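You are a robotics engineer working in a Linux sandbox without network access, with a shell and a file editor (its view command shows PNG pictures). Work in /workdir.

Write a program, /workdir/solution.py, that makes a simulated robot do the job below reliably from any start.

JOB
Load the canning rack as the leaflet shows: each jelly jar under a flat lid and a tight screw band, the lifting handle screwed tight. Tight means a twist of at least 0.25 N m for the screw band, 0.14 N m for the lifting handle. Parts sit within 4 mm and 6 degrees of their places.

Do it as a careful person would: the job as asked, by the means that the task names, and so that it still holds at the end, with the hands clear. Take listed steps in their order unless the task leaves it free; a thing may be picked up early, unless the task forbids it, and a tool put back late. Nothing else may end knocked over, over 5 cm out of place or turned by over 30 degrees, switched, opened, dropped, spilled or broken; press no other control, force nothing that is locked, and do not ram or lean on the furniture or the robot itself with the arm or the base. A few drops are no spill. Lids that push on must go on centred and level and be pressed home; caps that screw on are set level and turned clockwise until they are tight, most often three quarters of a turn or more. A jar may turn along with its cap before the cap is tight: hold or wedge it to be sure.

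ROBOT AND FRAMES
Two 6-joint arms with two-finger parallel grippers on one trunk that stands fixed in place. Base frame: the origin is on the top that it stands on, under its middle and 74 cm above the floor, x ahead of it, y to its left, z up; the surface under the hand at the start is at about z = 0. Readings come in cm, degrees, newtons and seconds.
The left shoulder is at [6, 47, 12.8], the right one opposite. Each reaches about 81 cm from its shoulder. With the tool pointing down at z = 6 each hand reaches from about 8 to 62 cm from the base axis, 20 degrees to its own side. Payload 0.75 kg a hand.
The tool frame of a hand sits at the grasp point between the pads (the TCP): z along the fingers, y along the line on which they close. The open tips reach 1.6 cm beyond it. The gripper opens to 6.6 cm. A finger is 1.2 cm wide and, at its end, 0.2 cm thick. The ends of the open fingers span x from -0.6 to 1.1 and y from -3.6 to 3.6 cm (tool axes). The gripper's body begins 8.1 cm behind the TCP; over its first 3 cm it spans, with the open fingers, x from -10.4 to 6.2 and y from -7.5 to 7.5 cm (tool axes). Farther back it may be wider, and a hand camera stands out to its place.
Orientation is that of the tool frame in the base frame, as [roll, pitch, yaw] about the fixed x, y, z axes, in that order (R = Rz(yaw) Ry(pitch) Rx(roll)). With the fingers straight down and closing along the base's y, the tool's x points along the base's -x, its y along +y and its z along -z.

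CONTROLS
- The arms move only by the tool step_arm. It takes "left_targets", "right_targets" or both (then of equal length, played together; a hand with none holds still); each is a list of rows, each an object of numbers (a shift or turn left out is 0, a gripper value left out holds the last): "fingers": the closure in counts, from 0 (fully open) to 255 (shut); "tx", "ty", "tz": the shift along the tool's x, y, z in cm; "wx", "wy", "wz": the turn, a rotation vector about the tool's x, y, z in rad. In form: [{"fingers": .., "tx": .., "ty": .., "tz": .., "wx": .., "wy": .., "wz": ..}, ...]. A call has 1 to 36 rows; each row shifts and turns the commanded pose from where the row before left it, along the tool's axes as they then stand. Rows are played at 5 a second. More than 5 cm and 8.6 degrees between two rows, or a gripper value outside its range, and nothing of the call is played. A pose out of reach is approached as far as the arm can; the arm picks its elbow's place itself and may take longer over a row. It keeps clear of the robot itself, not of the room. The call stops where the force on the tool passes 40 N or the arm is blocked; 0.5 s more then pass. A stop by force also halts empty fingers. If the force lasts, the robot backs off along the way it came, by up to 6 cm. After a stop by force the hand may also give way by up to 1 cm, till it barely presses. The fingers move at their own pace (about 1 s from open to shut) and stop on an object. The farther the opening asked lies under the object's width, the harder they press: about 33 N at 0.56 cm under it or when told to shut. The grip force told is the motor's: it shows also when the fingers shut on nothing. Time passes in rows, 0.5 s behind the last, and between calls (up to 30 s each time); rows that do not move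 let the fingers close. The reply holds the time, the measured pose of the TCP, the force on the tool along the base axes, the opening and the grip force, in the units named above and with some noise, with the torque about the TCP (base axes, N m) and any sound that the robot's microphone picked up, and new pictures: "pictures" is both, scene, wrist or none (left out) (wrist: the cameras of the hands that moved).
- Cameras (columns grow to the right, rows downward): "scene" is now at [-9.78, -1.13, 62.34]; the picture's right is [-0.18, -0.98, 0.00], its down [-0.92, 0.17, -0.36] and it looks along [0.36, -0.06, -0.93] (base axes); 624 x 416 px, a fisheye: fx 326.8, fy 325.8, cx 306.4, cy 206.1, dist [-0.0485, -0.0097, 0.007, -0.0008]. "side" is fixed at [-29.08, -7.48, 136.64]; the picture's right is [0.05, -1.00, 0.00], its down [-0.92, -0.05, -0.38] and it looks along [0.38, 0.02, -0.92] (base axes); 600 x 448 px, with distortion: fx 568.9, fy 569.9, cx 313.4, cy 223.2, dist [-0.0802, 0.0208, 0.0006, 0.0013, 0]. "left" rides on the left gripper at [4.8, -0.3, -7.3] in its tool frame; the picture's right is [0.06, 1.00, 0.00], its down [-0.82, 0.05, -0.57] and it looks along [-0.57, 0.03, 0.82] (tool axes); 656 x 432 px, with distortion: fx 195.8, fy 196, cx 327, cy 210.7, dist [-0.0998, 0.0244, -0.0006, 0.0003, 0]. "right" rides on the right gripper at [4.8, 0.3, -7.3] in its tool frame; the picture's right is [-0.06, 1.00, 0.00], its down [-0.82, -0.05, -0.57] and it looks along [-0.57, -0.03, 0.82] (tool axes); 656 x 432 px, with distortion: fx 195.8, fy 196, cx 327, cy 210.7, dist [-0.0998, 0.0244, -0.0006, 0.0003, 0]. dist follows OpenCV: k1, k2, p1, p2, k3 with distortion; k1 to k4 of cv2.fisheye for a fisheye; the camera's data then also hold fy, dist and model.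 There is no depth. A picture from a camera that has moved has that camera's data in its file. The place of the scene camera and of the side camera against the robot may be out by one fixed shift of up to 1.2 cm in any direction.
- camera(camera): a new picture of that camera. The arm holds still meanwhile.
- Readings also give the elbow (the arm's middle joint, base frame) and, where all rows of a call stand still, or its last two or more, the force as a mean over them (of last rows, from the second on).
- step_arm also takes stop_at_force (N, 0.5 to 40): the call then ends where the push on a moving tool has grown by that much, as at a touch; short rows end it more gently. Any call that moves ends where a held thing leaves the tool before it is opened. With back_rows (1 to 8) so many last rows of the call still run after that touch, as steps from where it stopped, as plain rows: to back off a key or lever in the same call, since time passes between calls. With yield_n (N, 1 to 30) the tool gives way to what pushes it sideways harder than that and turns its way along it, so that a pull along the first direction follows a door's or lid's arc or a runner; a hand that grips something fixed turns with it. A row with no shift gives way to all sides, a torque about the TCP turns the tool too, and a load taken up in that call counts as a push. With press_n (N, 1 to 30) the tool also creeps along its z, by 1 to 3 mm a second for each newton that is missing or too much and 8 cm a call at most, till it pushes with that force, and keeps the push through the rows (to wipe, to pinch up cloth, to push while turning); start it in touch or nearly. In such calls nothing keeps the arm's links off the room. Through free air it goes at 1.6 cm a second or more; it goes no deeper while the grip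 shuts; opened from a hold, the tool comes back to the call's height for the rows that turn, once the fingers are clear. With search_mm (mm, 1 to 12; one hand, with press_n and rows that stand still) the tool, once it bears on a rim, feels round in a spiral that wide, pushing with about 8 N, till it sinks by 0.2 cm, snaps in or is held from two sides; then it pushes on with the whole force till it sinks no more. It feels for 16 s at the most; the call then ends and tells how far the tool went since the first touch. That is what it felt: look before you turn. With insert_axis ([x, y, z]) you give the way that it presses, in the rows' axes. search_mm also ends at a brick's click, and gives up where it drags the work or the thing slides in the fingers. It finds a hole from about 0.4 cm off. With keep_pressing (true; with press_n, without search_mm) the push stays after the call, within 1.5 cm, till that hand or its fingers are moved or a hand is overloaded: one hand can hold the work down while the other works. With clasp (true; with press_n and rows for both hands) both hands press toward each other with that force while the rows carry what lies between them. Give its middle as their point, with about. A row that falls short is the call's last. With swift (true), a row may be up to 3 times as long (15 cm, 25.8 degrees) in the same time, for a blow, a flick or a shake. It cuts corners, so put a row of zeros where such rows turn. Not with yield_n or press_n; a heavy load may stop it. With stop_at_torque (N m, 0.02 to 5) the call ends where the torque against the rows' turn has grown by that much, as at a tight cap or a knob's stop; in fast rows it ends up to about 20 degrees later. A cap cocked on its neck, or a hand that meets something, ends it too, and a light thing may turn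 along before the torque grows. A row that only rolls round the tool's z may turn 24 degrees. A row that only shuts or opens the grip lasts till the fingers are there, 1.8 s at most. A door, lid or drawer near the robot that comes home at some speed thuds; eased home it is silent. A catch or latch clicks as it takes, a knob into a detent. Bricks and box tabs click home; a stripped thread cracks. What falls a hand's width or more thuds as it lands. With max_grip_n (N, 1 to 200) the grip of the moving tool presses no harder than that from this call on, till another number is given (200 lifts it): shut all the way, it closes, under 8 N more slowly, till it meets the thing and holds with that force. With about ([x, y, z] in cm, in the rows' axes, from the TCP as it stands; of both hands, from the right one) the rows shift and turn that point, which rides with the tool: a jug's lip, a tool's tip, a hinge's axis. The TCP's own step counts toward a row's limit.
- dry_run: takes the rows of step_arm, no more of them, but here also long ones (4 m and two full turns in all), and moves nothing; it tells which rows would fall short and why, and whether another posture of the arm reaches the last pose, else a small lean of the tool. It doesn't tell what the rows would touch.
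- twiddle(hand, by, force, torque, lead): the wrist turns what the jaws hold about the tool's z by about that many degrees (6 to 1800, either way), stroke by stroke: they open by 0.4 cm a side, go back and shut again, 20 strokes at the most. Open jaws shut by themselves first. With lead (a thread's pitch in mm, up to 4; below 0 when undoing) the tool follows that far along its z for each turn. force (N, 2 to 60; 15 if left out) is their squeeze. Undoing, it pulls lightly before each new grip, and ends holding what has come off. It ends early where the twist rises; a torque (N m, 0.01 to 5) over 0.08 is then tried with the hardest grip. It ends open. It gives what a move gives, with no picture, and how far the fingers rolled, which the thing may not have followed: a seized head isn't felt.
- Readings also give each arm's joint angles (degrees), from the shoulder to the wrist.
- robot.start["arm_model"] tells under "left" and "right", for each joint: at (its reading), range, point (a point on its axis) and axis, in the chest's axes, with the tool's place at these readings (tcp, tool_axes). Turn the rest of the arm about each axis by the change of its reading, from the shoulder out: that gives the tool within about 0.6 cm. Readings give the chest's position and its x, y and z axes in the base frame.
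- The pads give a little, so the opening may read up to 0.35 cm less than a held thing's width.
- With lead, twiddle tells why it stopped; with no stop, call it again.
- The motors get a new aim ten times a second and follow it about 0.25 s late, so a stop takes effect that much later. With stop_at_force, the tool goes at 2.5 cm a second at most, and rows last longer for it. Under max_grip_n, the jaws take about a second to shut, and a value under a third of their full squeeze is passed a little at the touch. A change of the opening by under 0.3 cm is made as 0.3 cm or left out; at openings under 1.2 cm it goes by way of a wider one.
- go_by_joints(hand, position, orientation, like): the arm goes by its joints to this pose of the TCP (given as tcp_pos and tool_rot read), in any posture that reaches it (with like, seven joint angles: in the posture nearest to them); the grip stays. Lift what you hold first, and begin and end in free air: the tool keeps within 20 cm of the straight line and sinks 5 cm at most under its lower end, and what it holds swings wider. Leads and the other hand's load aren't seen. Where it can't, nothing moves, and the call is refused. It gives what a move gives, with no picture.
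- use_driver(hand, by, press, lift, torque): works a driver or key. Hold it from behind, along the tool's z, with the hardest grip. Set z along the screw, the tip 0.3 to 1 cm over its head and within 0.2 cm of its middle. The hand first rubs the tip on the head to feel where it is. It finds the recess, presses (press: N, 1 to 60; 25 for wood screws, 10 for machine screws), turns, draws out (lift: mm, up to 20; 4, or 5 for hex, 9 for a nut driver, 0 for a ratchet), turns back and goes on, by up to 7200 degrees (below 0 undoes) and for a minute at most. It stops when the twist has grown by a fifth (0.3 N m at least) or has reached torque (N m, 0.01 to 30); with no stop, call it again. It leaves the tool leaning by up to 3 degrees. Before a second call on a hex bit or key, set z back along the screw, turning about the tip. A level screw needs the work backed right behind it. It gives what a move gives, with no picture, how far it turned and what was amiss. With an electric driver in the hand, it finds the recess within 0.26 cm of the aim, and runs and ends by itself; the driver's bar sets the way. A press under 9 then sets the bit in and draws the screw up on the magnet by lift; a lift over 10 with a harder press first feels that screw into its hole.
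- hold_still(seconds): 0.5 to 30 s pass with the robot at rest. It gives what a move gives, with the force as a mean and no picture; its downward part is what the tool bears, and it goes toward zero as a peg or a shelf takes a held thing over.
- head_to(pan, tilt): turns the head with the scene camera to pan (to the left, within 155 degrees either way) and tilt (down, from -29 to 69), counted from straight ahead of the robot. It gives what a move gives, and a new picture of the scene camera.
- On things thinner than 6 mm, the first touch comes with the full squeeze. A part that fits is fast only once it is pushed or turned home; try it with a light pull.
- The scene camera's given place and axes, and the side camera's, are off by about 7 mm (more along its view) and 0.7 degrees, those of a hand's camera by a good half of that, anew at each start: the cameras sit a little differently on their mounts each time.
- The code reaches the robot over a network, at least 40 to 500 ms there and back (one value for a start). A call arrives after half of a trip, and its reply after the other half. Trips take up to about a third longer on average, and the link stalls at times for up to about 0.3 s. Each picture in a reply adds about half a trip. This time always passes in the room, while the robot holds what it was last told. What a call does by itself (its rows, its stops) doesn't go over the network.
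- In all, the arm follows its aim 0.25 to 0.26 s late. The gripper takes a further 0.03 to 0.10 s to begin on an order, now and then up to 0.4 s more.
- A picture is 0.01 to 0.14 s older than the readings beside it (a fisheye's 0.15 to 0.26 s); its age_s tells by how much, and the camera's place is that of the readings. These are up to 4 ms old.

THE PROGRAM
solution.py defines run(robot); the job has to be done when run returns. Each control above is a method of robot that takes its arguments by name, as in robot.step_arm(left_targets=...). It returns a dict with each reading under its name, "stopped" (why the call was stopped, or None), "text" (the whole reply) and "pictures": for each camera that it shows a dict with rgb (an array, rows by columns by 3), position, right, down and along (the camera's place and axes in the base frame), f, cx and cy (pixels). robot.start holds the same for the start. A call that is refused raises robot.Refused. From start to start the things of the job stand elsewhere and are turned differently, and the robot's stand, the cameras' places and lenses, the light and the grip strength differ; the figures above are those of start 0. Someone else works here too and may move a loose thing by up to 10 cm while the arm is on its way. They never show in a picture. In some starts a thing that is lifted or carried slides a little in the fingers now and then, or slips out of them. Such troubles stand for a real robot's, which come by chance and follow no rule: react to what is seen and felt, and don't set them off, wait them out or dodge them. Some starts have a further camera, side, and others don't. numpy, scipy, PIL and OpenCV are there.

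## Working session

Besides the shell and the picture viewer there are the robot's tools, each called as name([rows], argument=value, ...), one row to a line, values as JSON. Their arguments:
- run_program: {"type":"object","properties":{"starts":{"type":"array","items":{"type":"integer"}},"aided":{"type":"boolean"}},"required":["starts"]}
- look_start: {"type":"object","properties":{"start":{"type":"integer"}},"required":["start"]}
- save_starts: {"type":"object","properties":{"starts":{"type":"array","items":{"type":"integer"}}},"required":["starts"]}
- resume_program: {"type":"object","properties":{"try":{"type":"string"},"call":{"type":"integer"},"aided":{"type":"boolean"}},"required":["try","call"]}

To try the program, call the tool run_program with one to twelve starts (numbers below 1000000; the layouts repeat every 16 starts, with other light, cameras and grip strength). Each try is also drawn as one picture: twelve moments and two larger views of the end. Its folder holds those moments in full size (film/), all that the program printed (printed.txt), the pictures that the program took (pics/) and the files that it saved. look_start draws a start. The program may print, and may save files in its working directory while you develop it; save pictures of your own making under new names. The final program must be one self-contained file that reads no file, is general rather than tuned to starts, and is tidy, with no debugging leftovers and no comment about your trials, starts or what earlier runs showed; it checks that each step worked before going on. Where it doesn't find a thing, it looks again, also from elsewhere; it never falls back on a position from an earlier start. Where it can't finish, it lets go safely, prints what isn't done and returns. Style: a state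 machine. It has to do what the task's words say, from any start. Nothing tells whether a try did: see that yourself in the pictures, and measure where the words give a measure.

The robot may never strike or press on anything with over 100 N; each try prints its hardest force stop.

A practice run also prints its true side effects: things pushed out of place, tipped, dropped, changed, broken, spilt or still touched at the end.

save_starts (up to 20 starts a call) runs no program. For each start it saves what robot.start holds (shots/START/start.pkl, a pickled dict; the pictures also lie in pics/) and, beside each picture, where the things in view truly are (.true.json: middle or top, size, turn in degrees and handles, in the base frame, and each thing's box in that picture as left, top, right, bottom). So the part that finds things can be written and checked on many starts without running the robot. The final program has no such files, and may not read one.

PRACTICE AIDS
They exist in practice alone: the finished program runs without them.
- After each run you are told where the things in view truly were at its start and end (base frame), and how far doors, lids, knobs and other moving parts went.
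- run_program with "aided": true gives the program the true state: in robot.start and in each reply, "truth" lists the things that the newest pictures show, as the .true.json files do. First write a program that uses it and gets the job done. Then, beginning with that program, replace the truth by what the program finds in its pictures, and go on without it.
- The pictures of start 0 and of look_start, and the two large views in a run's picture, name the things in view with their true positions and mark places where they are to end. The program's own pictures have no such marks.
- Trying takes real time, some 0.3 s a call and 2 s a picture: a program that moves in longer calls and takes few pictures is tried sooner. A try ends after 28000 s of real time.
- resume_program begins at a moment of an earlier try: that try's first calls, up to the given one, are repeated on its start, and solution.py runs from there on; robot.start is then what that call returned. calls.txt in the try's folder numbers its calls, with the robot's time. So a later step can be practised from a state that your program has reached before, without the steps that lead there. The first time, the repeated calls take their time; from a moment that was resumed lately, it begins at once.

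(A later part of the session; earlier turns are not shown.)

```bash
cd /workdir; cat src/e_room.py
```

```text
# ---------------------------------------------------------------- room to move

def block(front, rear, step):
    """Points on the skin of a block between two rectangles, each given as z, x0, x1, y0, y1."""
    points = []
    for t in np.linspace(0, 1, int(abs(front[0] - rear[0]) / step) + 2):
        z, x0, x1, y0, y1 = np.array(front) * (1 - t) + np.array(rear) * t
        xs, ys = (np.linspace(low, high, int((high - low) / step) + 2) for low, high in ((x0, x1), (y0, y1)))
        points += [(x, y, z) for x in xs for y in ys if t in (0, 1) or x in xs[[0, -1]] or y in ys[[0, -1]]]
    return np.array(points)


FINGER = np.r_[block((1.6, -0.28, 0.82, 0, 0.25), (-2.4, -1.6, 1.75, 0.3, 2.0), 0.6),
               block((-2.4, -1.6, 1.75, 0.3, 2.0), (-4.5, -2.5, 2.5, 0.4, 2.8), 1.1),
               block((-4.5, -2.5, 2.5, 0.4, 2.8), (-7.4, -2.2, 2.2, 0.4, 2.7), 1.5)]
BODY = np.r_[block((-7.4, -2.8, 2.8, -7.5, 7.5), (-10, -2.8, 2.8, -7.5, 7.5), 1.6),
             block((-7.1, 2.8, 6.2, -1.4, 1.4), (-9.4, 2.8, 6.2, -1.4, 1.4), 1.3),
             block((-8.6, -4.2, 1.5, -2.4, 2.4), (-13.5, -4.2, 1.5, -2.4, 2.4), 2.5),
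             block((-9.8, -11.3, -9, -2.6, 2.6), (-13.5, -9, -4, -2.6, 2.6), 1.5),
             block((-13.5, -3, 3, -3, 3), (-23, -3, 3, -3, 3), 2.5)]


@lru_cache
def hand_shape(opening):
    finger = FINGER + [0, opening / 2, 0]
    return np.r_[finger, finger * [1, -1, 1], BODY]


def arm_shape(arm, p, R, opening=FULL_OPENING):
    """Points on the skin of a hand in a pose, and of its forearm."""
    q = arm.model.joints(p, R)
    elbow = arm.shoulder + UPPER_ARM * (rot_z(q[0]) @ rot_y(q[1] + UPPER_BEND))[:, 2]
    forearm = np.linspace(p - HAND * R[:, 2], elbow, 10)[:, None] + 3.3 * CIRCLE @ (rot_z(q[0]) @ rot_y(q[1] + q[2])).T
    return np.r_[p + hand_shape(opening) @ R.T, forearm.reshape(-1, 3)]


def outline_of(thing):
    """Points round both ends and the middle of a part."""
    ring = thing.kind.radius * CIRCLE @ turn_onto(UP, thing.axis).T
    return np.concatenate([thing.p + thing.axis * thing.kind.height * t + ring for t in (0, 0.5, 1)])


def columns_of(thing):
    """Upright cylinders (x, y, radius, top) that enclose a part."""
    kind, tilt = thing.kind, np.sin(lean(thing.axis))
    along = np.linspace(kind.height, 0, int(kind.height * tilt / 1.5) + 1 + thing.astray)
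    return [(*point[:2], kind.radius, point[2] + kind.radius * tilt) for point in thing.p + along[:, None] * thing.axis]


def distance_to(points, columns):
    """The least distance, up to 4, of some points from some upright cylinders."""
    low, high = points.min(axis=0) - 4, points.max(axis=0) + 4
    centres, radii = columns[:, :2], columns[:, 2:3]
    near = columns[np.all((centres + radii > low[:2]) & (centres - radii < high[:2]), axis=1) & (columns[:, 3] > low[2])]
    beside = np.hypot(points[:, None, 0] - near[:, 0], points[:, None, 1] - near[:, 1]) - near[:, 2]
    return float(np.maximum(beside, points[:, None, 2] - near[:, 3]).min(initial=4.0))


def hold_of(kind, pitch=0.0):
    """How an upright part sits in a hand that takes it from above at this pitch, in the tool frame."""
    axis = facing(0, pitch).T @ UP
    return Thing(kind, [kind.offset, 0, PAD_Z] - axis * (kind.grip - PAD_Z), axis)


def pose_for(load, point, heading):
    """The pose of a hand whose load stands upright with its underside at point."""
    R = facing(heading)
    R = turn_onto(R @ load.axis, UP) @ R
    return point - R @ load.p, R


def entry_of(kind, p, R):
    """Where the fingers of a grip from above are drawn back just clear of the part."""
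    return p + R[:, 2] * (kind.height - kind.grip + TIP + 0.7) / R[2, 2]


def side_pose(point, heading, elevation):
    """The pose in which the pads pinch point, the fingers coming in along heading and sloping down."""
    R = facing(heading, elevation - np.pi / 2)
    return point - R @ [PAD_X, 0, PAD_Z], R


def way_in(p, R):
    """The poses by which a slanting hand comes to a grip: high behind it, behind it, at it."""
    return [(p - 6 * R[:, 2] + 8 * UP, R), (p - 6 * R[:, 2], R), (p - 3 * R[:, 2], R), (p, R)]


def pinches(thing):
    """All ways to pinch a part: the point between the pads, the hand's directions across and along, and the width."""
    kind, level = thing.kind, unit(np.cross(thing.axis, UP) + [1e-9, 0, 0])
    for outward in (from_vector(thing.axis * turn) @ level for turn in np.arange(0, 360, 15) * DEG):
        for height, width, least, most in ANY_GRIPS[kind] if abs(outward[2]) < 0.3 else ():
            for slant in (slant for slant in range(-174, 181, 6) if least <= abs(slant) <= most):
                yield thing.p + height * thing.axis, outward, from_vector(outward * slant * DEG) @ -thing.axis, width
        for across in (thing.axis, -thing.axis) if kind in (LID, BAND) and abs(thing.axis[2]) < 0.6 else ():
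            yield thing.middle + (kind.radius - 0.7) * outward, across, -outward, kind.height


def laying(load):
    """How a load is laid on the table as upright as the hand allows: the tilt that is left in degrees, the direction
    in the tool frame that then points up, and the height of the TCP."""
    turn, outline = unit(to_vector(turn_onto(load.axis, -UP)) + 1e-9), outline_of(load)
    for tilt in (0, *TOPPLING) if load.kind in (LID, BAND) else (0, 90):
        up = from_vector(turn * tilt * DEG) @ load.axis
        resting, clear = -(outline @ up).min(), 0.6 - (BODY @ up).min()
        if clear - resting < 2.3 * (tilt in TOPPLING) and up[2] < 0:
            return tilt, up, max(resting, clear)
    return 180, -UP, outline[:, 2].max()


def laid(load, point, heading):
    """The pose of a hand as it lays its load on point."""
    _, up, height = laying(load)
    R = turn_onto(facing(heading) @ up, UP) @ facing(heading)
    return at_height(point - R @ load.middle, height), R


def any_grips(thing):
    """Poses in which a hand could take a part however it lies, with their widths; those that help most come first."""
    floor, grips = outline_of(thing)[:, 2].min() + (-0.2 if thing.kind is LID else 0.2), []
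    for point, across, along, width in pinches(thing):
        if lean(-along) < 72 * DEG:
            R = np.c_[np.cross(across, along), across, along]
            p = point - R @ [PAD_X, 0, 0.8]
            short = floor - p[2] - (hand_shape(opening_for(width)) @ R[2]).min()
            if short < 0.85:
                p = p + max(short, 0) * UP
                tilt, up, _ = laying(thing.relative(p, R))
                cost = tilt / 60 + 1.5 * (tilt > 70) + 0.5 * (lean(-along) ** 2 + lean(-up) ** 2) + 4 * abs(across[2])
                grips.append((cost + 0.5 * (width == thing.kind.height), p, R, width))
    return sorted(grips, key=lambda grip: grip[0])


def opening_for(width):
    return min(width + 1.4, FULL_OPENING)


def approach(thing, p, R):
    """The poses by which a hand comes to a part however it lies: above, then just clear of it."""
    entry = p - (thing.kind.radius + 1.8) * R[:, 2]
    return at_height(entry, max(entry[2] + 4, 13)), entry


class Room:
    """What stands on the table and in the rack, and how the hands get at it."""

    MAST = [(0, 0, 5.6, 5.5), (0, 0, 4.3, 13), (-2, 0, 3.2, 35), (-6, 0, 4, 60)]

    def __init__(self, calibration, arms):
        self.calibration, self.arms = calibration, arms
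        self.scenery, self.things, self.guesses, self.racked = [], [], [], {}
        self.phantoms, self.mishaps, self.upset = [], [], set()

    # ------------------------------------------------------------ what is where

    def place(self, number):
        return self.calibration.rack if number == STUD else self.calibration.cup(number)

    def record(self, number, thing):
        self.racked[thing.kind, number] = thing.relative(self.calibration.rack, rot_z(self.calibration.rack_turn))

    def part(self, kind, number):
        return self.racked[kind, number].carried(self.calibration.rack, rot_z(self.calibration.rack_turn))

    def parts(self):
        return self.things + [self.part(*key) for key in self.racked]

    def loose(self, kind):
        return [thing for thing in self.things if thing.kind is kind]

    def empty(self, kind):
        return [number for number in kind.places if (kind, number) not in self.racked]

    def due(self, kind):
        """How many parts of a kind must still be on the table."""
        return max(len(self.empty(kind)) - sum(arm.load is not None and arm.load.kind is kind for arm in self.arms), 0)

    def missing(self):
        return [kind for kind in LEAFLET_ORDER if len(self.loose(kind)) < self.due(kind)]

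    def find(self, view, centre, half):
        """What looks like loose parts in a view, leaving out the robot, the rack and the leaflet."""
        rack, blind = self.calibration.rack, view.blind.copy()
        screens = self.MAST[:2] + [(*rack[:2], PLATE_R + 0.5, CUP_Z)] + [column for column in self.scenery if column[3] > 1]
        screens += [column for key in self.racked for column in columns_of(self.part(*key))]
        for x, y, _ in (arm.shoulder for arm in self.arms):
            screens += [(x, y, 10.8, 2), (x, y, 6, 9), (x, y, 3.5, 16), (x - 12, y, 6, 6), (x - 17, y, 6, 6)]
        for x, y, radius, top in screens:
            view.hide(np.r_[radius * CIRCLE, radius * CIRCLE + top * UP] + [x, y, 0])
        found, view.blind = find_things(view, centre, half), blind
        return [thing for thing in found if all(gap(thing.middle, screen) > screen[2] + 0.5 for screen in screens)]

    def update(self, found, doubted):
        """Takes in the parts found in a view; doubted ones that were not found stay only while some are missing."""
        for thing in doubted:
            thing.score, thing.looks = 0.0, 0
        things = found + [thing for thing in self.things
                          if all(gap(thing.middle, new.middle) > (4 if new.kind is thing.kind else 2.5) for new in found)]
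        self.things = sorted(things, key=lambda thing: -bool(thing.looks) - thing.score)
        self.things = [thing for kind in LEAFLET_ORDER for thing in self.loose(kind)[:self.due(kind)]]

    def survey(self, view):
        """Takes stock from a view of the whole table."""
        self.scenery = find_scenery(view, self.calibration.rack)
        for arm in self.arms:
            view.hide(arm.p + 1.15 * hand_shape(FULL_OPENING) @ arm.R.T)
        self.guesses = self.find(view, np.add(TABLE_HIGH, TABLE_LOW) / 2, np.subtract(TABLE_HIGH, TABLE_LOW) / 2 + 4)
        found = [thing for thing in distinct(self.guesses) if thing.score > LEAST_GUESS[thing.kind]
                 and not any(other.kind is thing.kind and gap(other.middle, thing.middle) < 2 for other in self.phantoms)]
        self.update(found, self.things)

    def refresh(self, view, centre):
        """Measures the loose parts round centre in the view of a hand, and returns them."""
        known = [thing for thing in self.things if gap(thing.middle, centre) < 14 and view.shows(thing)]
        self.guesses = self.find(view, centre, 18)
        located = [(locate(view, guess), guess in known) for guess in self.guesses + known]
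        seen = distinct(thing for thing, expected in located if thing and (expected or thing.score > 0.76))
        self.update(seen, known)
        return [thing for thing in seen if thing in self.things]

    def suspects(self, kind):
        """Where the last view hinted at a part of a kind that is not accounted for."""
        guesses = [guess for guess in self.guesses if guess.kind is kind and guess.score > 0.45 * LEAST_GUESS[kind]
                   and all(gap(guess.middle, thing.middle) > 3 for thing in self.things)]
        return [guess.middle for guess in distinct(guesses)[:3]]

    def screen(self, view):
        """Tells a view what the parts in the rack hide from it."""
        view.screens = [(x, y, radius - 0.1, top - 0.3) for key in self.racked for x, y, radius, top in columns_of(self.part(*key))]
        return view

    def examine(self, views, kind, centre, leniency):
        """Takes in the parts of a kind that views from all round centre show, however they lie."""
        racked, loose = [self.part(*key) for key in self.racked if key[0] is kind], []
        for thing in find_anyhow([self.screen(view) for view in views], kind, centre, leniency):
            number = min(kind.places, key=lambda number: gap(self.place(number), thing.p))
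            if number in self.empty(kind) and self.is_seated(thing, number):
                self.record(number, Thing(kind, thing.p))
            elif all(np.linalg.norm(thing.middle - other.middle) > 1.2 for other in racked):
                thing.looks = thing.looks if gap(thing.middle, centre) < 4.5 else 1
                loose.append(self.at_rest(thing))
        self.update(loose, [])

    def is_seated(self, thing, number):
        kind = thing.kind
        if kind in BELOW and (BELOW[kind], number) not in self.racked:
            return False
        axis = self.part(JAR, number).p if kind in BELOW else self.place(number)
        return (lean(thing.axis) < 6 * DEG and gap(thing.p, axis) < (0.3 if kind is LID else 0.6)
                and SEAT_Z[kind] - 0.4 < thing.p[2] < TOUCH_Z[kind] + 0.3)

    def at_rest(self, thing):
        """A part put exactly as it rests on the table or on a peg, if it nearly is so; else it is astray."""
        kind, slack = thing.kind, 14 if distance_to(outline_of(thing) * [1, 1, 0], self.columns(thing.middle)) > 0 else 6
        rests = [(UP, z + kind.height / 2) for z in (LID_RESTS if kind is LID else [0])] + [(-UP, kind.height / 2)]
        rests += [(unit(thing.axis * [1, 1, 0] + 1e-9), kind.radius)] * (kind in (JAR, HANDLE))
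        for axis, z in rests if gap(thing.middle, self.calibration.rack) > PLATE_R + 1 else ():
            if axis @ thing.axis > np.cos(slack * DEG) and abs(thing.middle[2] - z) < 0.25 + slack / 50:
                return thing.moved(at_height(thing.middle, z), axis)
        thing.astray = True
        return thing

    # ------------------------------------------------------------ what is in the way

    def columns(self, ignore=None):
        """All that is in the way, but for the parts round the point ignore."""
        rack = self.calibration.rack
        columns = self.MAST + self.scenery + [(*rack[:2], PLATE_R, PLATE_Z), (*rack[:2], 0.9, STUD_Z)]
        columns += [(*self.place(number)[:2], CUP_R + 0.2, CUP_Z) for number in CUPS]
        columns += [(*arm.shoulder[:2], *size) for arm in self.arms for size in ((10.2, 2.5), (8.5, 21))]
        for thing in self.parts():
            if ignore is None or gap(thing.middle, ignore) > 2:
                columns += columns_of(thing)
        return np.array(columns)

    def ceiling(self):
        """The height above which a hand passes over all parts, even over a lost one that lies on others."""
        lost = any(kind in self.upset for kind in self.missing())
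        return max([JAR.height + PLATE_Z + 5.5 * lost] + [column[3] for thing in self.parts() for column in columns_of(thing)])

    def clearance(self, arm, poses, ignore=None, load=None, opening=FULL_OPENING):
        """How close an arm, and a load given in the frame of its hand, come to anything in these poses."""
        columns, least = self.columns(ignore), np.inf
        for p, R in poses:
            shape = arm_shape(arm, p, R, opening)
            shape = shape if load is None else np.r_[shape, outline_of(load.carried(p, R))]
            least = min(least, distance_to(shape, columns), p[2] + (BODY @ R[2]).min(), max(WALL_Y - np.abs(shape[:, 1]).max(), 0.3))
        return least

    def dislike(self, p, R):
        """How much a pose is like those that a hand was bound for when something went wrong."""
        return sum(np.exp(-(angle_between(R, other_R) / (25 * DEG)) ** 2)
                   for other_p, other_R in self.mishaps if gap(p, other_p) < 9)

    # ------------------------------------------------------------ plans

    def plan_heading(self, arm, load, point, liked=0.0, spare=0.0):
        """Score and heading of the best pose in which a load stands at point; liked counts from the arm's bearing."""
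        options, bearing = [], arm.bearing(point)
        for turn in np.arange(-165, 166, 15) * DEG:
            p, R = pose_for(load, point, bearing + turn)
            entry = entry_of(load.kind, p, R)
            if arm.reaches(p, R) and arm.reaches(entry + spare * towards(bearing), R):
                room = self.clearance(arm, [(p, R), (entry, R), (entry + 5 * UP, R)], point)
                if room > 0.2 + spare / 2:
                    options.append((min(room, 2.5) - 0.3 * abs(turn - liked) - self.dislike(p, R), bearing + turn))
        return max(options, default=None)

    def can_grip(self, arm, thing, spare=0.5):
        """Whether the hand can take a part with its fingers straight down."""
        return self.plan_heading(arm, hold_of(thing.kind), thing.p, spare=spare) is not None

    def plan_grip(self, arm, thing, liked=0.0):
        """The pose in which to take an upright part from above, leaning only if there is little room."""
        options = []
        for pitch in np.array([0, 10, -10, 20, -20, 28, -28]) * DEG:
            hold = hold_of(thing.kind, pitch)
            plan = self.plan_heading(arm, hold, thing.p, liked, spare=0.5 if pitch else 0)
            if plan:
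                options.append((plan[0] - 3 * abs(pitch) - bool(pitch), pose_for(hold, thing.p, plan[1])))
                if options[-1][0] > 0.3:
                    break
        return max(options, key=lambda option: option[0])[1] if options else None

    def free_spots(self, kind, arms):
        """Places on the table for a part within reach of these arms, the roomiest first."""
        columns = self.columns()
        spots = np.mgrid[4:42:1.0, -45:45:1.0].reshape(2, -1).T
        radii = np.array([np.linalg.norm(spots - arm.shoulder[:2], axis=1) for arm in arms])
        room = (np.linalg.norm(spots[:, None] - columns[:, :2], axis=2) - columns[:, 2]
                - np.clip(columns[:, 3] - 3, 0, 6) * 0.3).min(axis=1) - kind.radius
        score = np.minimum(room, 9) - 0.3 * np.maximum(radii.max(axis=0) - 48, 0)
        usable = (room > 0.5) & (radii.min(axis=0) > 22) & (radii.max(axis=0) < 58)
        return [Thing(kind, at_height(spots[k], 0)) for k in np.argsort(-score) if usable[k]][:90]

    def plan_relay(self, arm, taker):
        """A spot, and a heading, at which arm sets its load down for taker."""
        for spot in self.free_spots(arm.load.kind, [arm, taker]):
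            plan = self.can_grip(taker, spot) and self.plan_heading(arm, arm.load, spot.p, spare=0.5)
            if plan:
                return spot, plan[1]
        return None

    def side_grips(self, arm, point, headings, elevations, sweep):
        """Slanting grips on point that stay clear while turned by sweep either way: room, heading, elevation."""
        grips = []
        for heading in headings:
            for elevation in elevations:
                poses = [side_pose(point, heading - sweep, elevation)] + way_in(*side_pose(point, heading + sweep, elevation))
                if all(arm.reaches(*pose) for pose in poses):
                    grips.append((self.clearance(arm, poses, point), heading, elevation))
        return [grip for grip in grips if grip[0] > 0.3]

    def plan_two_hands(self, axis):
        """Which arm holds the jar at axis and which turns its band, each with its heading and elevation."""
        low, high, best = at_height(axis, HOLD_Z), at_height(axis, TURN_Z), (-np.inf, None)
        for holder, turner in (self.arms, self.arms[::-1]):
            holds = self.side_grips(holder, low, np.arange(0, 360, 10) * DEG, np.array([19, 23, 27, 32]) * DEG, 0)
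            turns = holds and self.side_grips(turner, high, turner.bearing(axis) + np.arange(-70, 71, 10) * DEG,
                                              np.array([45, 55, 65, 75]) * DEG, SWEEP)
            shapes = [arm_shape(holder, *side_pose(low, *hold[1:]), 5.8) for hold in holds]
            for turn_room, heading, elevation in turns:
                poses = [side_pose(high, heading + side, elevation) for side in (-SWEEP, SWEEP)]
                tree = cKDTree(np.concatenate([arm_shape(turner, *pose, 5.8) for pose in poses]))
                cost = 0.2 * abs(elevation - 58 * DEG) + 0.4 * self.dislike(*poses[1])
                for (hold_room, *hold), shape in zip(holds, shapes):
                    rooms = np.minimum([hold_room, turn_room, tree.query(shape, distance_upper_bound=3)[0].min() - 0.1], 2)
                    score = rooms.min() + 0.2 * rooms.mean() - cost - 0.4 * self.dislike(*side_pose(low, *hold))
                    if rooms.min() > 0.15 and score > best[0]:
                        best = score, ((holder, *hold), (turner, heading, elevation))
        return best[1]

    def plan_any_grip(self, thing):
        """The arm, pose and width with which to take a part however it lies."""
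        best = -np.inf, None
        for cost, p, R, width in any_grips(thing):
            above, entry = approach(thing, p, R)
            for arm in (arm for arm in self.arms if 1.5 - cost > best[0] and arm.reaches(p, R) and arm.reaches(entry, R)):
                ways = ([(p + 0.5 * UP, R)], [(point, R) for point in (p - 1.6 * R[:, 2], entry, above, p + 3 * UP, p + 8 * UP)])
                rooms = np.minimum([self.clearance(arm, way, thing.middle, opening=opening_for(width)) for way in ways], 1.5)
                score = rooms.mean() - 4 * max(0.15 - rooms.min(), 0) - cost - 1.5 * self.dislike(p, R) - 0.01 * gap(p, arm.shoulder)
                if rooms.min() > -0.25 and score > best[0]:
                    best = score, (arm, p, R, width)
        return best[1]

    def plan_laying(self, arm, taker):
        """A spot, and a heading, at which arm lays down a load that it holds anyhow, for taker."""
        load = arm.load
        for spot in self.free_spots(load.kind, [arm, taker]):
            options = []
            for turn in np.arange(-165, 166, 15) * DEG if self.can_grip(taker, spot) else ():
                p, R = laid(load, spot.p, arm.bearing(spot.p) + turn)
                poses = way_in(p, R) + [(p + 9 * UP, R)]
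                if all(arm.reaches(*pose) for pose in poses):
                    room, q = self.clearance(arm, poses, load=load), arm.model.joints(p, R)
                    cost = 0.5 * abs(q[3]) + 0.1 * abs(q[5]) + 0.3 * q[4] + self.dislike(p, R)
                    options += [(min(room, 2) - cost, arm.bearing(spot.p) + turn)] if room > 0.5 else []
            if options:
                return spot, max(options)[1]
        return None
```

```bash
cd /workdir; sed -n 1,330p src/f_job.py
```

```text
# ---------------------------------------------------------------- the job

class Job:
    """The state machine: each state is a method that returns the next state."""

    def __init__(self, robot):
        self.robot = robot
        self.calibration = Calibration()
        self.arms = [Arm(robot, side, self.calibration) for side in ("left", "right")]
        self.room = Room(self.calibration, self.arms)
        self.calibrated, self.tight, self.rounds = set(), set(), Counter()
        self.arm = self.thing = self.number = self.unchecked = self.last_seen = None
        self.troubles = self.fumbles = self.searches = self.progress = self.idle = 0
        self.state = self.survey

    def step(self):
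        try:
            self.state = self.state()
        except (Trouble, ValueError, self.robot.Refused) as trouble:
            print(f"{self.state.__name__}: {trouble}")
            self.troubles, self.idle = self.troubles + 1, self.idle + 3
            self.room.mishaps += [arm.model.tool(arm.goal) for arm in self.arms]
            if self.thing is not None:
                self.room.upset.add(self.thing.kind)
                self.last_seen = self.arm.p if self.arm.load is None else self.arm.load.carried(self.arm.p, self.arm.R).middle
            self.state = self.recover
        self.idle += 1
        if len(self.room.racked) + len(self.tight) > self.progress:
            self.progress, self.idle, self.searches = len(self.room.racked) + len(self.tight), 0, 0
            self.room.mishaps.clear()
        if self.state and self.idle > PATIENCE:
            self.state = self.give_up

    # ------------------------------------------------------------ getting about

    def other(self, arm):
        return self.arms[arm is self.arms[0]]

    def nearest(self, point):
        return min(self.arms, key=lambda arm: gap(arm.shoulder, point))

    def cruising_height(self, arm):
        depth = TIP if arm.load is None else max(TIP, -(outline_of(arm.load) @ arm.R[2]).min())
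        return self.room.ceiling() + 1.5 + depth

    def room_along(self, arm, path):
        other, poses = self.other(arm), [arm.model.tool(q) for q in path]
        tree = cKDTree(arm_shape(other, other.p, other.R))
        between = min(tree.query(arm_shape(arm, *pose), distance_upper_bound=5)[0].min() for pose in poses)
        return min(self.room.clearance(arm, poses, load=arm.load), between - 1)

    def clearest(self, arm, ways):
        """The first of some ways that has room enough, or else the one with the most."""
        rooms = []
        for way in ways:
            rooms.append(self.room_along(arm, way))
            if rooms[-1] > 1.4:
                return way
        if max(rooms) < -0.5:
            raise Trouble(f"the {arm.side} hand finds no clear way")
        return ways[np.argmax(rooms)]

    def rise(self, arm, height):
        above = at_height(arm.p, height)
        if arm.p[2] < height - 0.5:
            arm.move(above, arm.eased(above, arm.R))

    def travel(self, arm, p, R):
        """Takes a hand that points down up, over everything and down to a pose."""
        height = self.cruising_height(arm)
        self.rise(arm, height)
        over = at_height(p, max(p[2], height))
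        R_over, detour = arm.eased(over, R), []
        for end, turned in ((arm.p, arm.R), (over, R)):
            point = arm.polar(arm.bearing(end), 30, max(end[2], 16))
            detour += arm.arc(point, turned, detour[-1] if detour else None)
        path = self.clearest(arm, [arm.arc(over, R_over), detour + arm.arc(over, R_over, detour[-1])])
        arm.follow(path + (arm.line(p, arm.eased(p, R), 1.5, path[-1]) if p[2] < over[2] else []))

    def swing(self, arm, p, R):
        """Changes between upright and slanting poses, by way of a higher one if need be."""
        ways = [arm.swing(p, R)]
        for height in (26, 36):
            for bearing in (arm.bearing(p), arm.bearing(arm.p)):
                for end, turned in ((arm.p, arm.R), (p, R)):
                    first = arm.swing(arm.polar(bearing, 35, height), rot_z(bearing - arm.bearing(end)) @ turned)
                    ways.append(first + arm.swing(p, R, first[-1]))
        ways = ways[:1] + [way for way in ways[1:] if np.all(way > JOINT_LOW - 0.05) and np.all(way < JOINT_HIGH + 0.05)]
        arm.follow(self.clearest(arm, ways))

    def park(self, arm):
        p, R = arm.polar(0, 28, 22), facing(0)
        if lean(-arm.R[:, 2]) > 42 * DEG or abs(arm.q[3]) > 60 * DEG:
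            self.rise(arm, 16)
            self.swing(arm, p, R)
        elif np.linalg.norm(arm.p - p) > 2 or angle_between(arm.R, R) > 10 * DEG:
            self.travel(arm, p, R)

    def take_over(self, arm):
        self.park(self.other(arm))
        self.arm = arm
        return arm

    def withdraw(self, arm, distance, opening=FULL_OPENING):
        """Opens the hand and draws it back along its fingers."""
        arm.release(opening)
        arm.move(arm.p - distance * arm.R[:, 2], arm.R, step=0.8)

    # ------------------------------------------------------------ looking

    def scan(self, point):
        """Looks with the nearest hand for parts round a point of the table."""
        arm = self.take_over(self.nearest(point))
        bearing, radius = arm.bearing(point), gap(point, arm.shoulder)
        for reach in (radius - 8, radius - 18, radius - 28):
            p, R = arm.polar(bearing, np.clip(reach, 24, 48), 21), facing(bearing, 25 * DEG * (radius < 28))
            if self.room.clearance(arm, [(p, R)], load=arm.load) > 1.5:
                self.travel(arm, p, R)
                return self.room.refresh(arm.look(), point)
        return []

    def look_round(self, kind, point):
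        """Looks at a place from all sides for parts of a kind, however they lie."""
        arm, views = self.take_over(self.nearest(point)), []
        height = max(14, self.cruising_height(arm))
        for turn in np.arange(150, -151, -60) * DEG * np.sign(wrap(arm.heading - arm.bearing(arm.p)) + 1e-9):
            way = towards(arm.bearing(point) + turn)
            bearing, radius = arm.bearing(point - 3 * way), gap(point - 3 * way, arm.shoulder)
            p = arm.polar(bearing, np.clip(radius, 23.5 - 2.5 * np.cos(turn), 57), height)
            R = facing(bearing + np.clip(wrap(heading_of(point + way - p) - bearing), -160 * DEG, 160 * DEG))
            if self.room.clearance(arm, [(p, arm.eased(p, R))], load=arm.load) > 1:
                self.travel(arm, p, R)
                views.append(arm.look())
        if len(views) > 1:
            self.room.examine(views, kind, point, 0.05 * min(self.searches, 3))

    def hints(self, kind):
        """Places where a missing part may be, the likeliest first."""
        rack = self.calibration.rack
        yield from self.room.suspects(kind)
        if kind in self.room.upset:
            yield from [self.last_seen] if self.last_seen is not None else []
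            yield from [rack] + [rack + 8 * towards(self.calibration.rack_turn + turn * DEG) for turn in range(0, 360, 60)]
        for y in (0, 20, 40, 60, -20, -40, -60):
            for x in (2, 21, 40, 56):
                if kind in self.room.missing() and all(gap((x, y), arm.shoulder) > 12 for arm in self.arms):
                    self.scan(np.array([x, y, 0.0]))
                    yield from self.room.suspects(kind)

    def spot_again(self, arm, thing):
        """Measures a loose part where it was last seen; None if it is no longer there."""
        seen = self.room.refresh(arm.look(), thing.middle)
        return next((other for other in seen if other.kind is thing.kind and gap(other.middle, thing.middle) < 4), None)

    def view_place(self, arm, number):
        """Looks at a place of the rack from its outer side, so that nothing held hides it; also tells if the rack was seen."""
        def awkwardness(heading):
            beside = at_height(target + 4.5 * towards(heading), height)
            return 3 * (not arm.reaches(beside, facing(heading))) - min(gap(beside, self.calibration.rack), 10)

        target, height = self.room.place(number), self.cruising_height(arm) + 1.5
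        for heading in sorted(arm.bearing(target) + np.array([160, -160, 120, -120, 80, -80, 40, -40, 0]) * DEG, key=awkwardness)[:6]:
            p, R = at_height(self.room.place(number) + 4.5 * towards(heading), height), facing(heading)
            if self.room.clearance(arm, [(p, arm.eased(p, R))], load=arm.load) > 1:
                self.travel(arm, p, R)
                view = arm.look()
                self.calibration.loosen_rack(0.15, 0.5 * DEG)
                yield view, arm.check_rack(view)

    def see_part(self, arm, kind, number):
        """Measures a part in the rack and notes where it is; None if it isn't there."""
        for tries, (view, _) in enumerate(islice(self.view_place(arm, number), 3)):
            guess = Thing(kind, at_height(self.room.place(number), (TOUCH_Z[kind] + SEAT_Z[kind]) / 2))
            thing = measure(view, guess, free_height=kind in (BAND, HANDLE), spread=1.0 + 0.6 * tries)
            if thing is not None and (kind is LID or gap(thing.p, guess.p) < 0.7):
                self.room.record(number, thing)
                return thing
        return None

    def see_load(self, arm, view):
        if not arm.still_holds():
            raise Trouble(f"the {arm.load.kind.name} has left the fingers")
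        arm.load = measure_held(view, arm.load, arm.p, arm.R)

    # ------------------------------------------------------------ gripping and setting down

    def grip(self, arm, kind, p, R, width, slack=0.35):
        """Lines the hand up with a grip, goes in along the fingers and closes them."""
        arm.settle(p - R[:, 2] * ((p - arm.p) @ R[:, 2]), R, across=0.12, along=0.5)
        if arm.creep(p, R, R[:, 2], step=0.6) > slack:
            raise Trouble(f"the fingers met something at the {kind.name}")
        arm.close_on(kind, width)

    def lift(self, arm, thing):
        """Takes up a part that has just been gripped, and so drawn between the fingers."""
        load = thing.relative(arm.p, arm.R)
        crosswise = abs(load.axis[1]) < 0.7
        arm.load = posed_at(load.kind, load.middle * [1, 0, 1], unit(load.axis * [crosswise, not crosswise, crosswise]))
        self.fumbles = 0
        arm.move(arm.p + 2 * UP, arm.R, step=0.7)

    def set_down(self, arm, point, heading, entry):
        """Lowers the load onto point, lined up from the height entry on."""
        self.travel(arm, *pose_for(arm.load, at_height(point, entry + 1.5), heading))
        if arm.load.kind is not LID:
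            self.see_load(arm, arm.look())
        p, R = pose_for(arm.load, at_height(point, entry + 0.5), heading)
        arm.move(p, R, step=0.5)
        arm.settle(p, R)
        if arm.creep(*pose_for(arm.load, point - 0.1 * UP, heading), -UP, step=0.45) > 0.6:
            raise Trouble(f"the {arm.load.kind.name} does not come down")

    def let_go(self, arm, kind):
        self.withdraw(arm, kind.height - kind.grip + TIP + 1)

    def regrip(self, thing, liked):
        """Takes hold of a part in the rack from above."""
        arm, kind = self.take_over(self.nearest(thing.p)), thing.kind
        self.unchecked = kind, self.number
        plan = self.room.plan_heading(arm, hold_of(kind), thing.p, liked, spare=-0.5)
        if plan is None:
            raise Trouble(f"the {kind.name} in the rack cannot be gripped")
        p, R = pose_for(hold_of(kind), thing.p, plan[1])
        self.travel(arm, entry_of(kind, p, R), R)
        self.grip(arm, kind, p, R, kind.width)

    def wind_back(self, arm, kind, axis):
        """Grips a part that is being screwed on anew, crosswise to the last grip so as to centre it."""
        arm.release(min(kind.width + 1.5, FULL_OPENING))
        for roll in (270 * DEG, 0):
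            arm.settle(at_height(axis, SEAT_Z[kind] + kind.grip + 0.2), facing(arm.heading), across=0.17, along=0.25)
            if roll:
                arm.relax()
                arm.roll_to(arm.aim[5] - roll)
        arm.close_on(kind, kind.width)

    # ------------------------------------------------------------ states: taking stock

    def survey(self):
        """Finds the rack, the loose parts and what else stands about, with the arms out of the way."""
        for arm in sorted(self.arms, key=lambda arm: -arm.sign * arm.p[1]):
            self.park(arm)
        scene = View(self.robot.head_to(pan=(0, 12, -12)[self.troubles % 3], tilt=62)["pictures"]["scene"])
        rack, ready = find_rack(scene), len(self.calibrated) == 2
        if rack is None and not ready:
            raise Trouble("the rack is not to be seen")
        if rack is not None and gap(rack, self.calibration.rack) > 4:
            self.calibration.put_rack(rack)
        elif rack is not None and ready:
            scene.p += self.calibration.rack - rack
        self.room.survey(scene)
        if not ready:
            return self.calibrate
        return self.search if self.room.missing() else self.choose

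    def calibrate(self):
        """Lets each hand look at the rack's holes and at its own fingers."""
        for arm in sorted(set(self.arms) - self.calibrated, key=lambda arm: gap(arm.shoulder, self.calibration.rack)):
            self.take_over(arm)
            views, sightings = [], 0
            for short, aside, z, turn, pitch in CALIBRATION_POSES:
                rack = self.calibration.rack
                bearing = arm.bearing(rack)
                p = arm.polar(bearing, min(gap(rack, arm.shoulder), 52) - short, z) + aside * towards(bearing + np.pi / 2)
                self.travel(arm, p, facing(bearing + turn * DEG, pitch * DEG))
                views.append(arm.look())
                sightings += arm.check_rack(views[-1])
                if sightings >= 4 and arm.model.add_fingers(views, arm.opening):
                    self.calibrated.add(arm)
                    break
            else:
                raise Trouble(f"the {arm.side} hand does not see the rack well")
        return self.survey

    def search(self):
        """Looks with the hand cameras for the parts that the survey has missed."""
        for kind in self.room.missing():
            tried = []
            for point in self.hints(kind):
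                if kind in self.room.missing() and all(gap(point, other) > 4 for other in tried):
                    tried.append(point)
                    self.look_round(kind, point)
        self.searches += bool(self.room.missing())
        self.room.upset.update(self.room.missing())
        return self.choose

    def inspect(self):
        """Checks the place of the rack that was last worked on."""
        kind, number = self.unchecked
        holder = next((arm for arm in self.arms if arm.load is not None), None)
        seen = self.see_part(self.take_over(holder or self.nearest(self.room.place(number))), kind, number)
        self.unchecked, self.number = None, number
        if seen is None:
            self.tight.discard((kind, number))
            self.thing = self.room.racked.pop((kind, number), None)
            if self.thing is not None:
                raise Trouble(f"the {kind.name} is not in its place")
        elif kind is LID and gap(seen.p, self.room.part(JAR, number).p) > 0.33:
            del self.room.racked[kind, number]
            seen.astray = True
            self.room.update([seen], [])
        elif seen.p[2] > SEAT_Z[kind] + 0.25:
            self.tight.discard((kind, number))
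        return self.choose

    # ------------------------------------------------------------ states: what to do next

    def choose(self):
        """Picks the next step in the leaflet's order."""
        if self.unchecked:
            return self.inspect
        for arm in self.arms:
            if arm.load is not None:
                self.take_over(arm)
                return self.deliver
        for kind in LEAFLET_ORDER:
            slack = [number for number in self.slack(kind) if (kind, number) in self.room.racked]
            for number in slack:
                self.thing, self.number = self.room.part(kind, number), number
                if kind is HANDLE or (self.thing.p[2] > SEAT_Z[BAND] + 0.17 and self.rounds[number] < 2):
                    return self.take_hold
            if self.room.empty(kind):
                return self.assign(kind)
            if slack:
                self.number = slack[self.troubles % len(slack)]
                return self.tighten_band
        return self.finish
```

```bash
cd /workdir; sed -n 331,640p src/f_job.py
```

```text
    def slack(self, kind):
        """The places where a part of this kind is yet to be screwed tight."""
        return [number for number in kind.places if kind in (BAND, HANDLE) and (kind, number) not in self.tight]

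    def setters(self, kind, number):
        """The arms that can set a part on a place of the rack."""
        target = Thing(kind, at_height(self.room.place(number), TOUCH_Z[kind]))
        able = [arm for arm in self.arms if self.room.can_grip(arm, target)]
        return able or [self.nearest(target.p)]

    def assign(self, kind):
        """Pairs a loose part with an empty place, so that few parts have to change hands."""
        things, empty = self.room.loose(kind), self.room.empty(kind)
        if not things:
            raise Trouble(f"no {kind.name} is to be seen")
        things = [thing for thing in things if thing.astray] or things
        takers = [[arm for arm in self.arms if self.room.can_grip(arm, thing, spare=0)] for thing in things]
        setters = [self.setters(kind, number) for number in empty]
        cost = np.array([[gap(thing.p, self.calibration.rack) + (0 if set(take) & set(put) else 100 if take else 1000)
                          for put in setters] for thing, take in zip(things, takers)])
        pairs = zip(*linear_sum_assignment(cost))
        row, column = min(pairs, key=lambda pair: cost[pair] - 150 * (len(takers[pair[0]]) == 2))
        self.thing, self.number = things[row], empty[column]
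        able = takers[row] or [arm for arm in self.arms if self.room.plan_grip(arm, self.thing)]
        if self.thing.looks < 2 and (self.thing.astray or not able or kind in self.room.upset):
            return self.examine
        if self.thing.astray or not able:
            return self.fetch_anyhow
        place = self.room.place(self.number)
        self.take_over(min(able, key=lambda arm: (arm not in setters[column], gap(arm.shoulder, place))))
        return self.fetch

    def examine(self):
        """Finds out exactly how the chosen part lies."""
        self.look_round(self.thing.kind, self.thing.middle)
        return self.lost_sight(self.thing)

    def lost_sight(self, thing):
        """The state to go on with after a part was not found where it was thought to be."""
        if thing in self.room.things:
            self.room.things.remove(thing)
            self.room.phantoms.append(thing)
            self.room.mishaps.append((self.arm.p, self.arm.R))
        return self.survey if self.room.missing() else self.choose

    # ------------------------------------------------------------ states: carrying

    def fetch(self):
        """Picks up the chosen part, after seeing it twice in the same place."""
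        arm, thing, liked = self.arm, self.thing, 0.0
        for looks in range(6):
            pose = self.room.plan_grip(arm, thing, liked) if not thing.astray else None
            if pose is None:
                return self.choose
            entry, liked = entry_of(thing.kind, *pose), wrap(heading_of(-pose[1][:, 0]) - arm.bearing(thing.p))
            if looks > 1 and gap(entry, arm.p) < 0.8 and angle_between(pose[1], arm.R) < 5 * DEG:
                break
            height = entry[2] if looks else max(entry[2] + 2, self.cruising_height(arm))
            self.travel(arm, at_height(entry, height), pose[1])
            before, thing = thing, self.spot_again(arm, thing)
            if thing is None:
                return self.lost_sight(before)
        else:
            raise Trouble(f"the hand does not get over the {thing.kind.name}")
        self.room.things.remove(thing)
        self.grip(arm, thing.kind, *pose, thing.kind.width)
        self.lift(arm, thing)
        arm.load.p[2] += max(TIP - arm.load.p[2], 0) * (thing.kind is LID)
        return self.deliver

    def deliver(self):
        """Decides where the held part goes."""
        arm, kind = self.arm, self.arm.load.kind
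        if self.number not in self.room.empty(kind):
            self.number = self.room.empty(kind)[0]
        if lean(-arm.load.axis) > 32 * DEG:
            return self.lay_down
        askew = lean(-arm.load.axis) > (4 if kind in (BAND, HANDLE) else 12) * DEG
        early = any(self.room.empty(other) for other in LEAFLET_ORDER[:LEAFLET_ORDER.index(kind)])
        if askew or early or self.fumbles > 1 or arm not in self.setters(kind, self.number):
            return self.relay
        return self.put_in_rack

    def taker(self, arm):
        """The hand that is to rack the part that arm holds."""
        return arm if arm in self.setters(arm.load.kind, self.number) else self.other(arm)

    def relay(self):
        """Sets the part down where the hand that is to rack it can take it straight from above."""
        arm, kind = self.arm, self.arm.load.kind
        plan = self.room.plan_relay(arm, self.taker(arm))
        if plan is None:
            raise Trouble(f"there is no room to pass the {kind.name} on")
        spot, heading = plan
        self.set_down(arm, spot.p, heading, 0.3)
        self.room.things.append(spot)
        self.let_go(arm, kind)
        return self.choose

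    def put_in_rack(self):
        """Sets the held part on its place in the rack, after a fresh look at that place."""
        arm, kind, number = self.arm, self.arm.load.kind, self.number
        below = BELOW.get(kind)
        for view, rack_seen in self.view_place(arm, number):
            self.see_load(arm, view)
            seen = below and measure(view, self.room.part(below, number))
            if seen or (rack_seen and not below):
                break
        else:
            self.unchecked = below and (below, number)
            raise Trouble(f"the place for the {kind.name} is not to be seen")
        point = at_height(seen.p if below else self.room.place(number), TOUCH_Z[kind])
        if below:
            self.room.record(number, seen)
        if kind is BAND and rack_seen:
            point = (point + at_height(self.room.part(JAR, number).p, TOUCH_Z[kind])) / 2
        liked = 160 * DEG if kind in (BAND, HANDLE) else wrap(arm.heading - arm.bearing(point))
        plan = self.room.plan_heading(arm, arm.load, point, liked, spare=-0.5)
        if plan is None:
            raise Trouble(f"the place for the {kind.name} is out of reach")
        self.unchecked = kind, number
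        self.set_down(arm, point, plan[1], {JAR: CUP_Z, HANDLE: STUD_Z}.get(kind, TOUCH_Z[LID] + 0.3))
        self.room.record(number, Thing(kind, point))
        arm.load = None
        if kind in (BAND, HANDLE):
            return self.screw_band if kind is BAND else self.screw_handle
        self.let_go(arm, kind)
        return self.choose

    def fetch_anyhow(self):
        """Picks up a part that is astray or hard to get at, after seeing that it is still there."""
        thing = self.thing
        plan = self.room.plan_any_grip(thing)
        if plan is None:
            thing.looks = 1
            raise Trouble(f"the {thing.kind.name} cannot be gripped where it is")
        arm, p, R, width = plan
        above, entry = approach(thing, p, R)
        self.rise(self.take_over(arm), 17)
        self.swing(arm, above, arm.eased(above, R))
        arm.set_fingers(opening_for(width))
        arm.move(entry, R, step=1.0)
        seen = shifted(self.room.screen(arm.look()), thing, spread=0.5)
        if seen.score < 0.35:
            arm.release()
            self.park(arm)
            return self.lost_sight(thing)
        self.room.things.remove(thing)
        shift = (seen.p - thing.p) * (seen.score > 0.7)
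        self.grip(arm, thing.kind, p + shift, R, width, slack=0.7)
        self.lift(arm, thing.moved(thing.middle + shift, thing.axis))
        return self.lay_down

    def lay_down(self):
        """Lays the held part on a free spot as upright as the hand allows, to be taken from above after that."""
        arm = self.arm
        plan = self.room.plan_laying(arm, self.taker(arm)) or self.room.plan_laying(arm, arm)
        if plan is None:
            raise Trouble(f"there is no room to lay the {arm.load.kind.name} down")
        (spot, heading), tilt = plan, laying(arm.load)[0]
        p, R = laid(arm.load, spot.p, heading)
        self.rise(arm, 17)
        self.swing(arm, p + 9 * UP, R)
        arm.move(p + 3 * UP, R)
        if arm.load.kind is HANDLE and not tilt:
            self.see_load(arm, arm.look())
            p, R = laid(arm.load, spot.p, heading)
        arm.move(p + 1.2 * UP, R)
        arm.settle(p + 1.2 * UP, R, across=0.15)
        arm.creep(p - 0.5 * UP * (tilt not in TOPPLING), R, -UP, step=0.3)
        spot.astray = tilt > 0
        self.room.things.append(spot)
        self.withdraw(arm, 6)
        self.park(arm)
        return self.choose

    # ------------------------------------------------------------ states: screwing

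    def take_hold(self):
        """Grips a band or the handle in the rack again, with the wrist wound back."""
        self.regrip(self.thing, 160 * DEG)
        return self.screw_band if self.thing.kind is BAND else self.screw_handle

    def screw_band(self):
        """Runs a band down its thread with one hand, pressing so that the jar does not turn along."""
        arm, axis = self.arm, self.room.part(BAND, self.number).p
        self.rounds[self.number] += 1
        for stroke in range(3):
            if stroke:
                self.wind_back(arm, BAND, axis)
            for roll in np.linspace(arm.aim[5], JOINT_HIGH[5], 4)[1:]:
                arm.screw(axis, roll, 7.0)
        self.withdraw(arm, 2.5)
        return self.choose

    def tighten_band(self):
        """One hand holds the jar while the other twists its band tight."""
        number = self.number
        self.unchecked = BAND, number
        band = self.see_part(self.take_over(self.nearest(self.room.place(number))), BAND, number)
        plan = band and self.room.plan_two_hands(band.p)
        if plan is None:
            raise Trouble("there is no way to hold the jar and its band")
        (holder, *hold), (turner, heading, elevation) = plan
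        point, slips = at_height(band.p, TURN_Z), 0
        self.park(self.arm)
        self.reach_in(holder, JAR, *side_pose(at_height(band.p, HOLD_Z), *hold))
        self.reach_in(turner, BAND, *side_pose(point, heading + SWEEP, elevation))
        for sweeps in range(MAX_SWEEPS):
            if sweeps:
                turner.release()
                turner.follow([turner.model.joints(*side_pose(point, heading + turn, elevation)) for turn in (0, SWEEP)])
                self.grip(turner, BAND, *side_pose(point, heading + SWEEP, elevation), BAND.width)
            held, turned = self.twist_against(holder, turner, point, heading, elevation)
            slips += held + turned > 0.85 * (HOLDER_TWIST + TURNER_TWIST)
            if (held > HOLDER_TWIST and turned > TURNER_TWIST) or slips == 3:
                self.tight.add((BAND, number))
                break
        for arm in (turner, holder):
            self.withdraw(arm, 6)
            self.park(arm)
        if (BAND, number) not in self.tight:
            raise Trouble("the band does not get tight")
        return self.choose

    def reach_in(self, arm, kind, p, R):
        high, behind, near, _ = way_in(p, R)
        self.swing(arm, *high)
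        arm.move(*behind)
        arm.move(*near, step=1.0)
        self.grip(arm, kind, p, R, kind.width)

    def twist_against(self, holder, turner, point, heading, elevation):
        """One short sweep of the turning hand; the greatest twists that the two hands then feel against each other."""
        twists = []
        for turn in np.linspace(SWEEP, -SWEEP, 5)[1:]:
            holder.read(turner.follow([turner.model.joints(*side_pose(point, heading + turn, elevation))], 2, free=False))
            twists.append((-holder.twist, turner.twist))
            if -holder.twist > HOLDER_TWIST and turner.twist > TURNER_TWIST:
                return twists[-1]
        return max(twists, key=sum)

    def screw_handle(self):
        """Screws the handle onto the stud till the twist rises, then pressing so that the rack does not turn along."""
        arm, axis, stiff = self.arm, self.room.place(STUD), 0
        for _ in range(MAX_HANDLE_STEPS):
            if arm.aim[5] > JOINT_HIGH[5] - 3 * DEG:
                self.wind_back(arm, HANDLE, axis)
            roll = min(arm.aim[5] + (7 if stiff else 14) * DEG, JOINT_HIGH[5])
            arm.screw(axis, roll, FIRM_PRESS + stiff if stiff else LIGHT_PRESS)
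            stiff = stiff + 1 if arm.twist > 0.6 * HANDLE_TWIST else 0
            if arm.twist > HANDLE_TWIST or (stiff > 3 and arm.twist > 0.75 * HANDLE_TWIST):
                self.tight.add((HANDLE, STUD))
                self.withdraw(arm, 3.5)
                return self.choose
            if stiff > 5:
                break
        raise Trouble("the handle does not get tight")

    # ------------------------------------------------------------ states: ending, well or not

    def recover(self):
        """Frees the hands that carry nothing, then starts again from a fresh look at the table."""
        for arm in sorted(self.arms, key=lambda arm: -arm.p[2]):
            arm.relax()
            if arm.load is not None and arm.still_holds():
                self.fumbles += 1
            elif arm.p[2] < self.room.ceiling() + TIP + 1 or arm.opening < FULL_OPENING - 0.3:
                self.withdraw(arm, 6 if lean(-arm.R[:, 2]) > 12 * DEG else 3)
                self.park(arm)
        return self.survey

    def finish(self):
        for arm in self.arms:
            self.park(arm)
        print("The rack is loaded.")

    def give_up(self):
        """Sets down what is held, clears the hands and tells what is left to do."""
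        for arm in self.arms:
            for step in (self.set_aside, self.clear_hand):
                try:
                    step(arm)
                except (Trouble, ValueError) as trouble:
                    print(f"give_up: {trouble}")
        for kind in LEAFLET_ORDER:
            if self.room.empty(kind) or self.slack(kind):
                print(f"Not done: {kind.name}s: {len(self.room.empty(kind))} not in place, {len(self.slack(kind))} not tight.")

    def set_aside(self, arm):
        """Lowers a load, as it is held, onto a free spot of the table."""
        for spot in self.room.free_spots(arm.load.kind, [arm])[:1] if arm.load else ():
            self.park(arm)
            R = facing(arm.bearing(spot.p))
            p = at_height(spot.p, -(outline_of(arm.load) @ R[2]).min())
            self.travel(arm, p + 1.5 * UP, R)
            arm.creep(p - 0.3 * UP, R, -UP, step=0.4)

    def clear_hand(self, arm):
        self.withdraw(arm, 4)
        self.park(arm)


def run(robot):
    job = Job(robot)
    while job.state:
        job.step()
```

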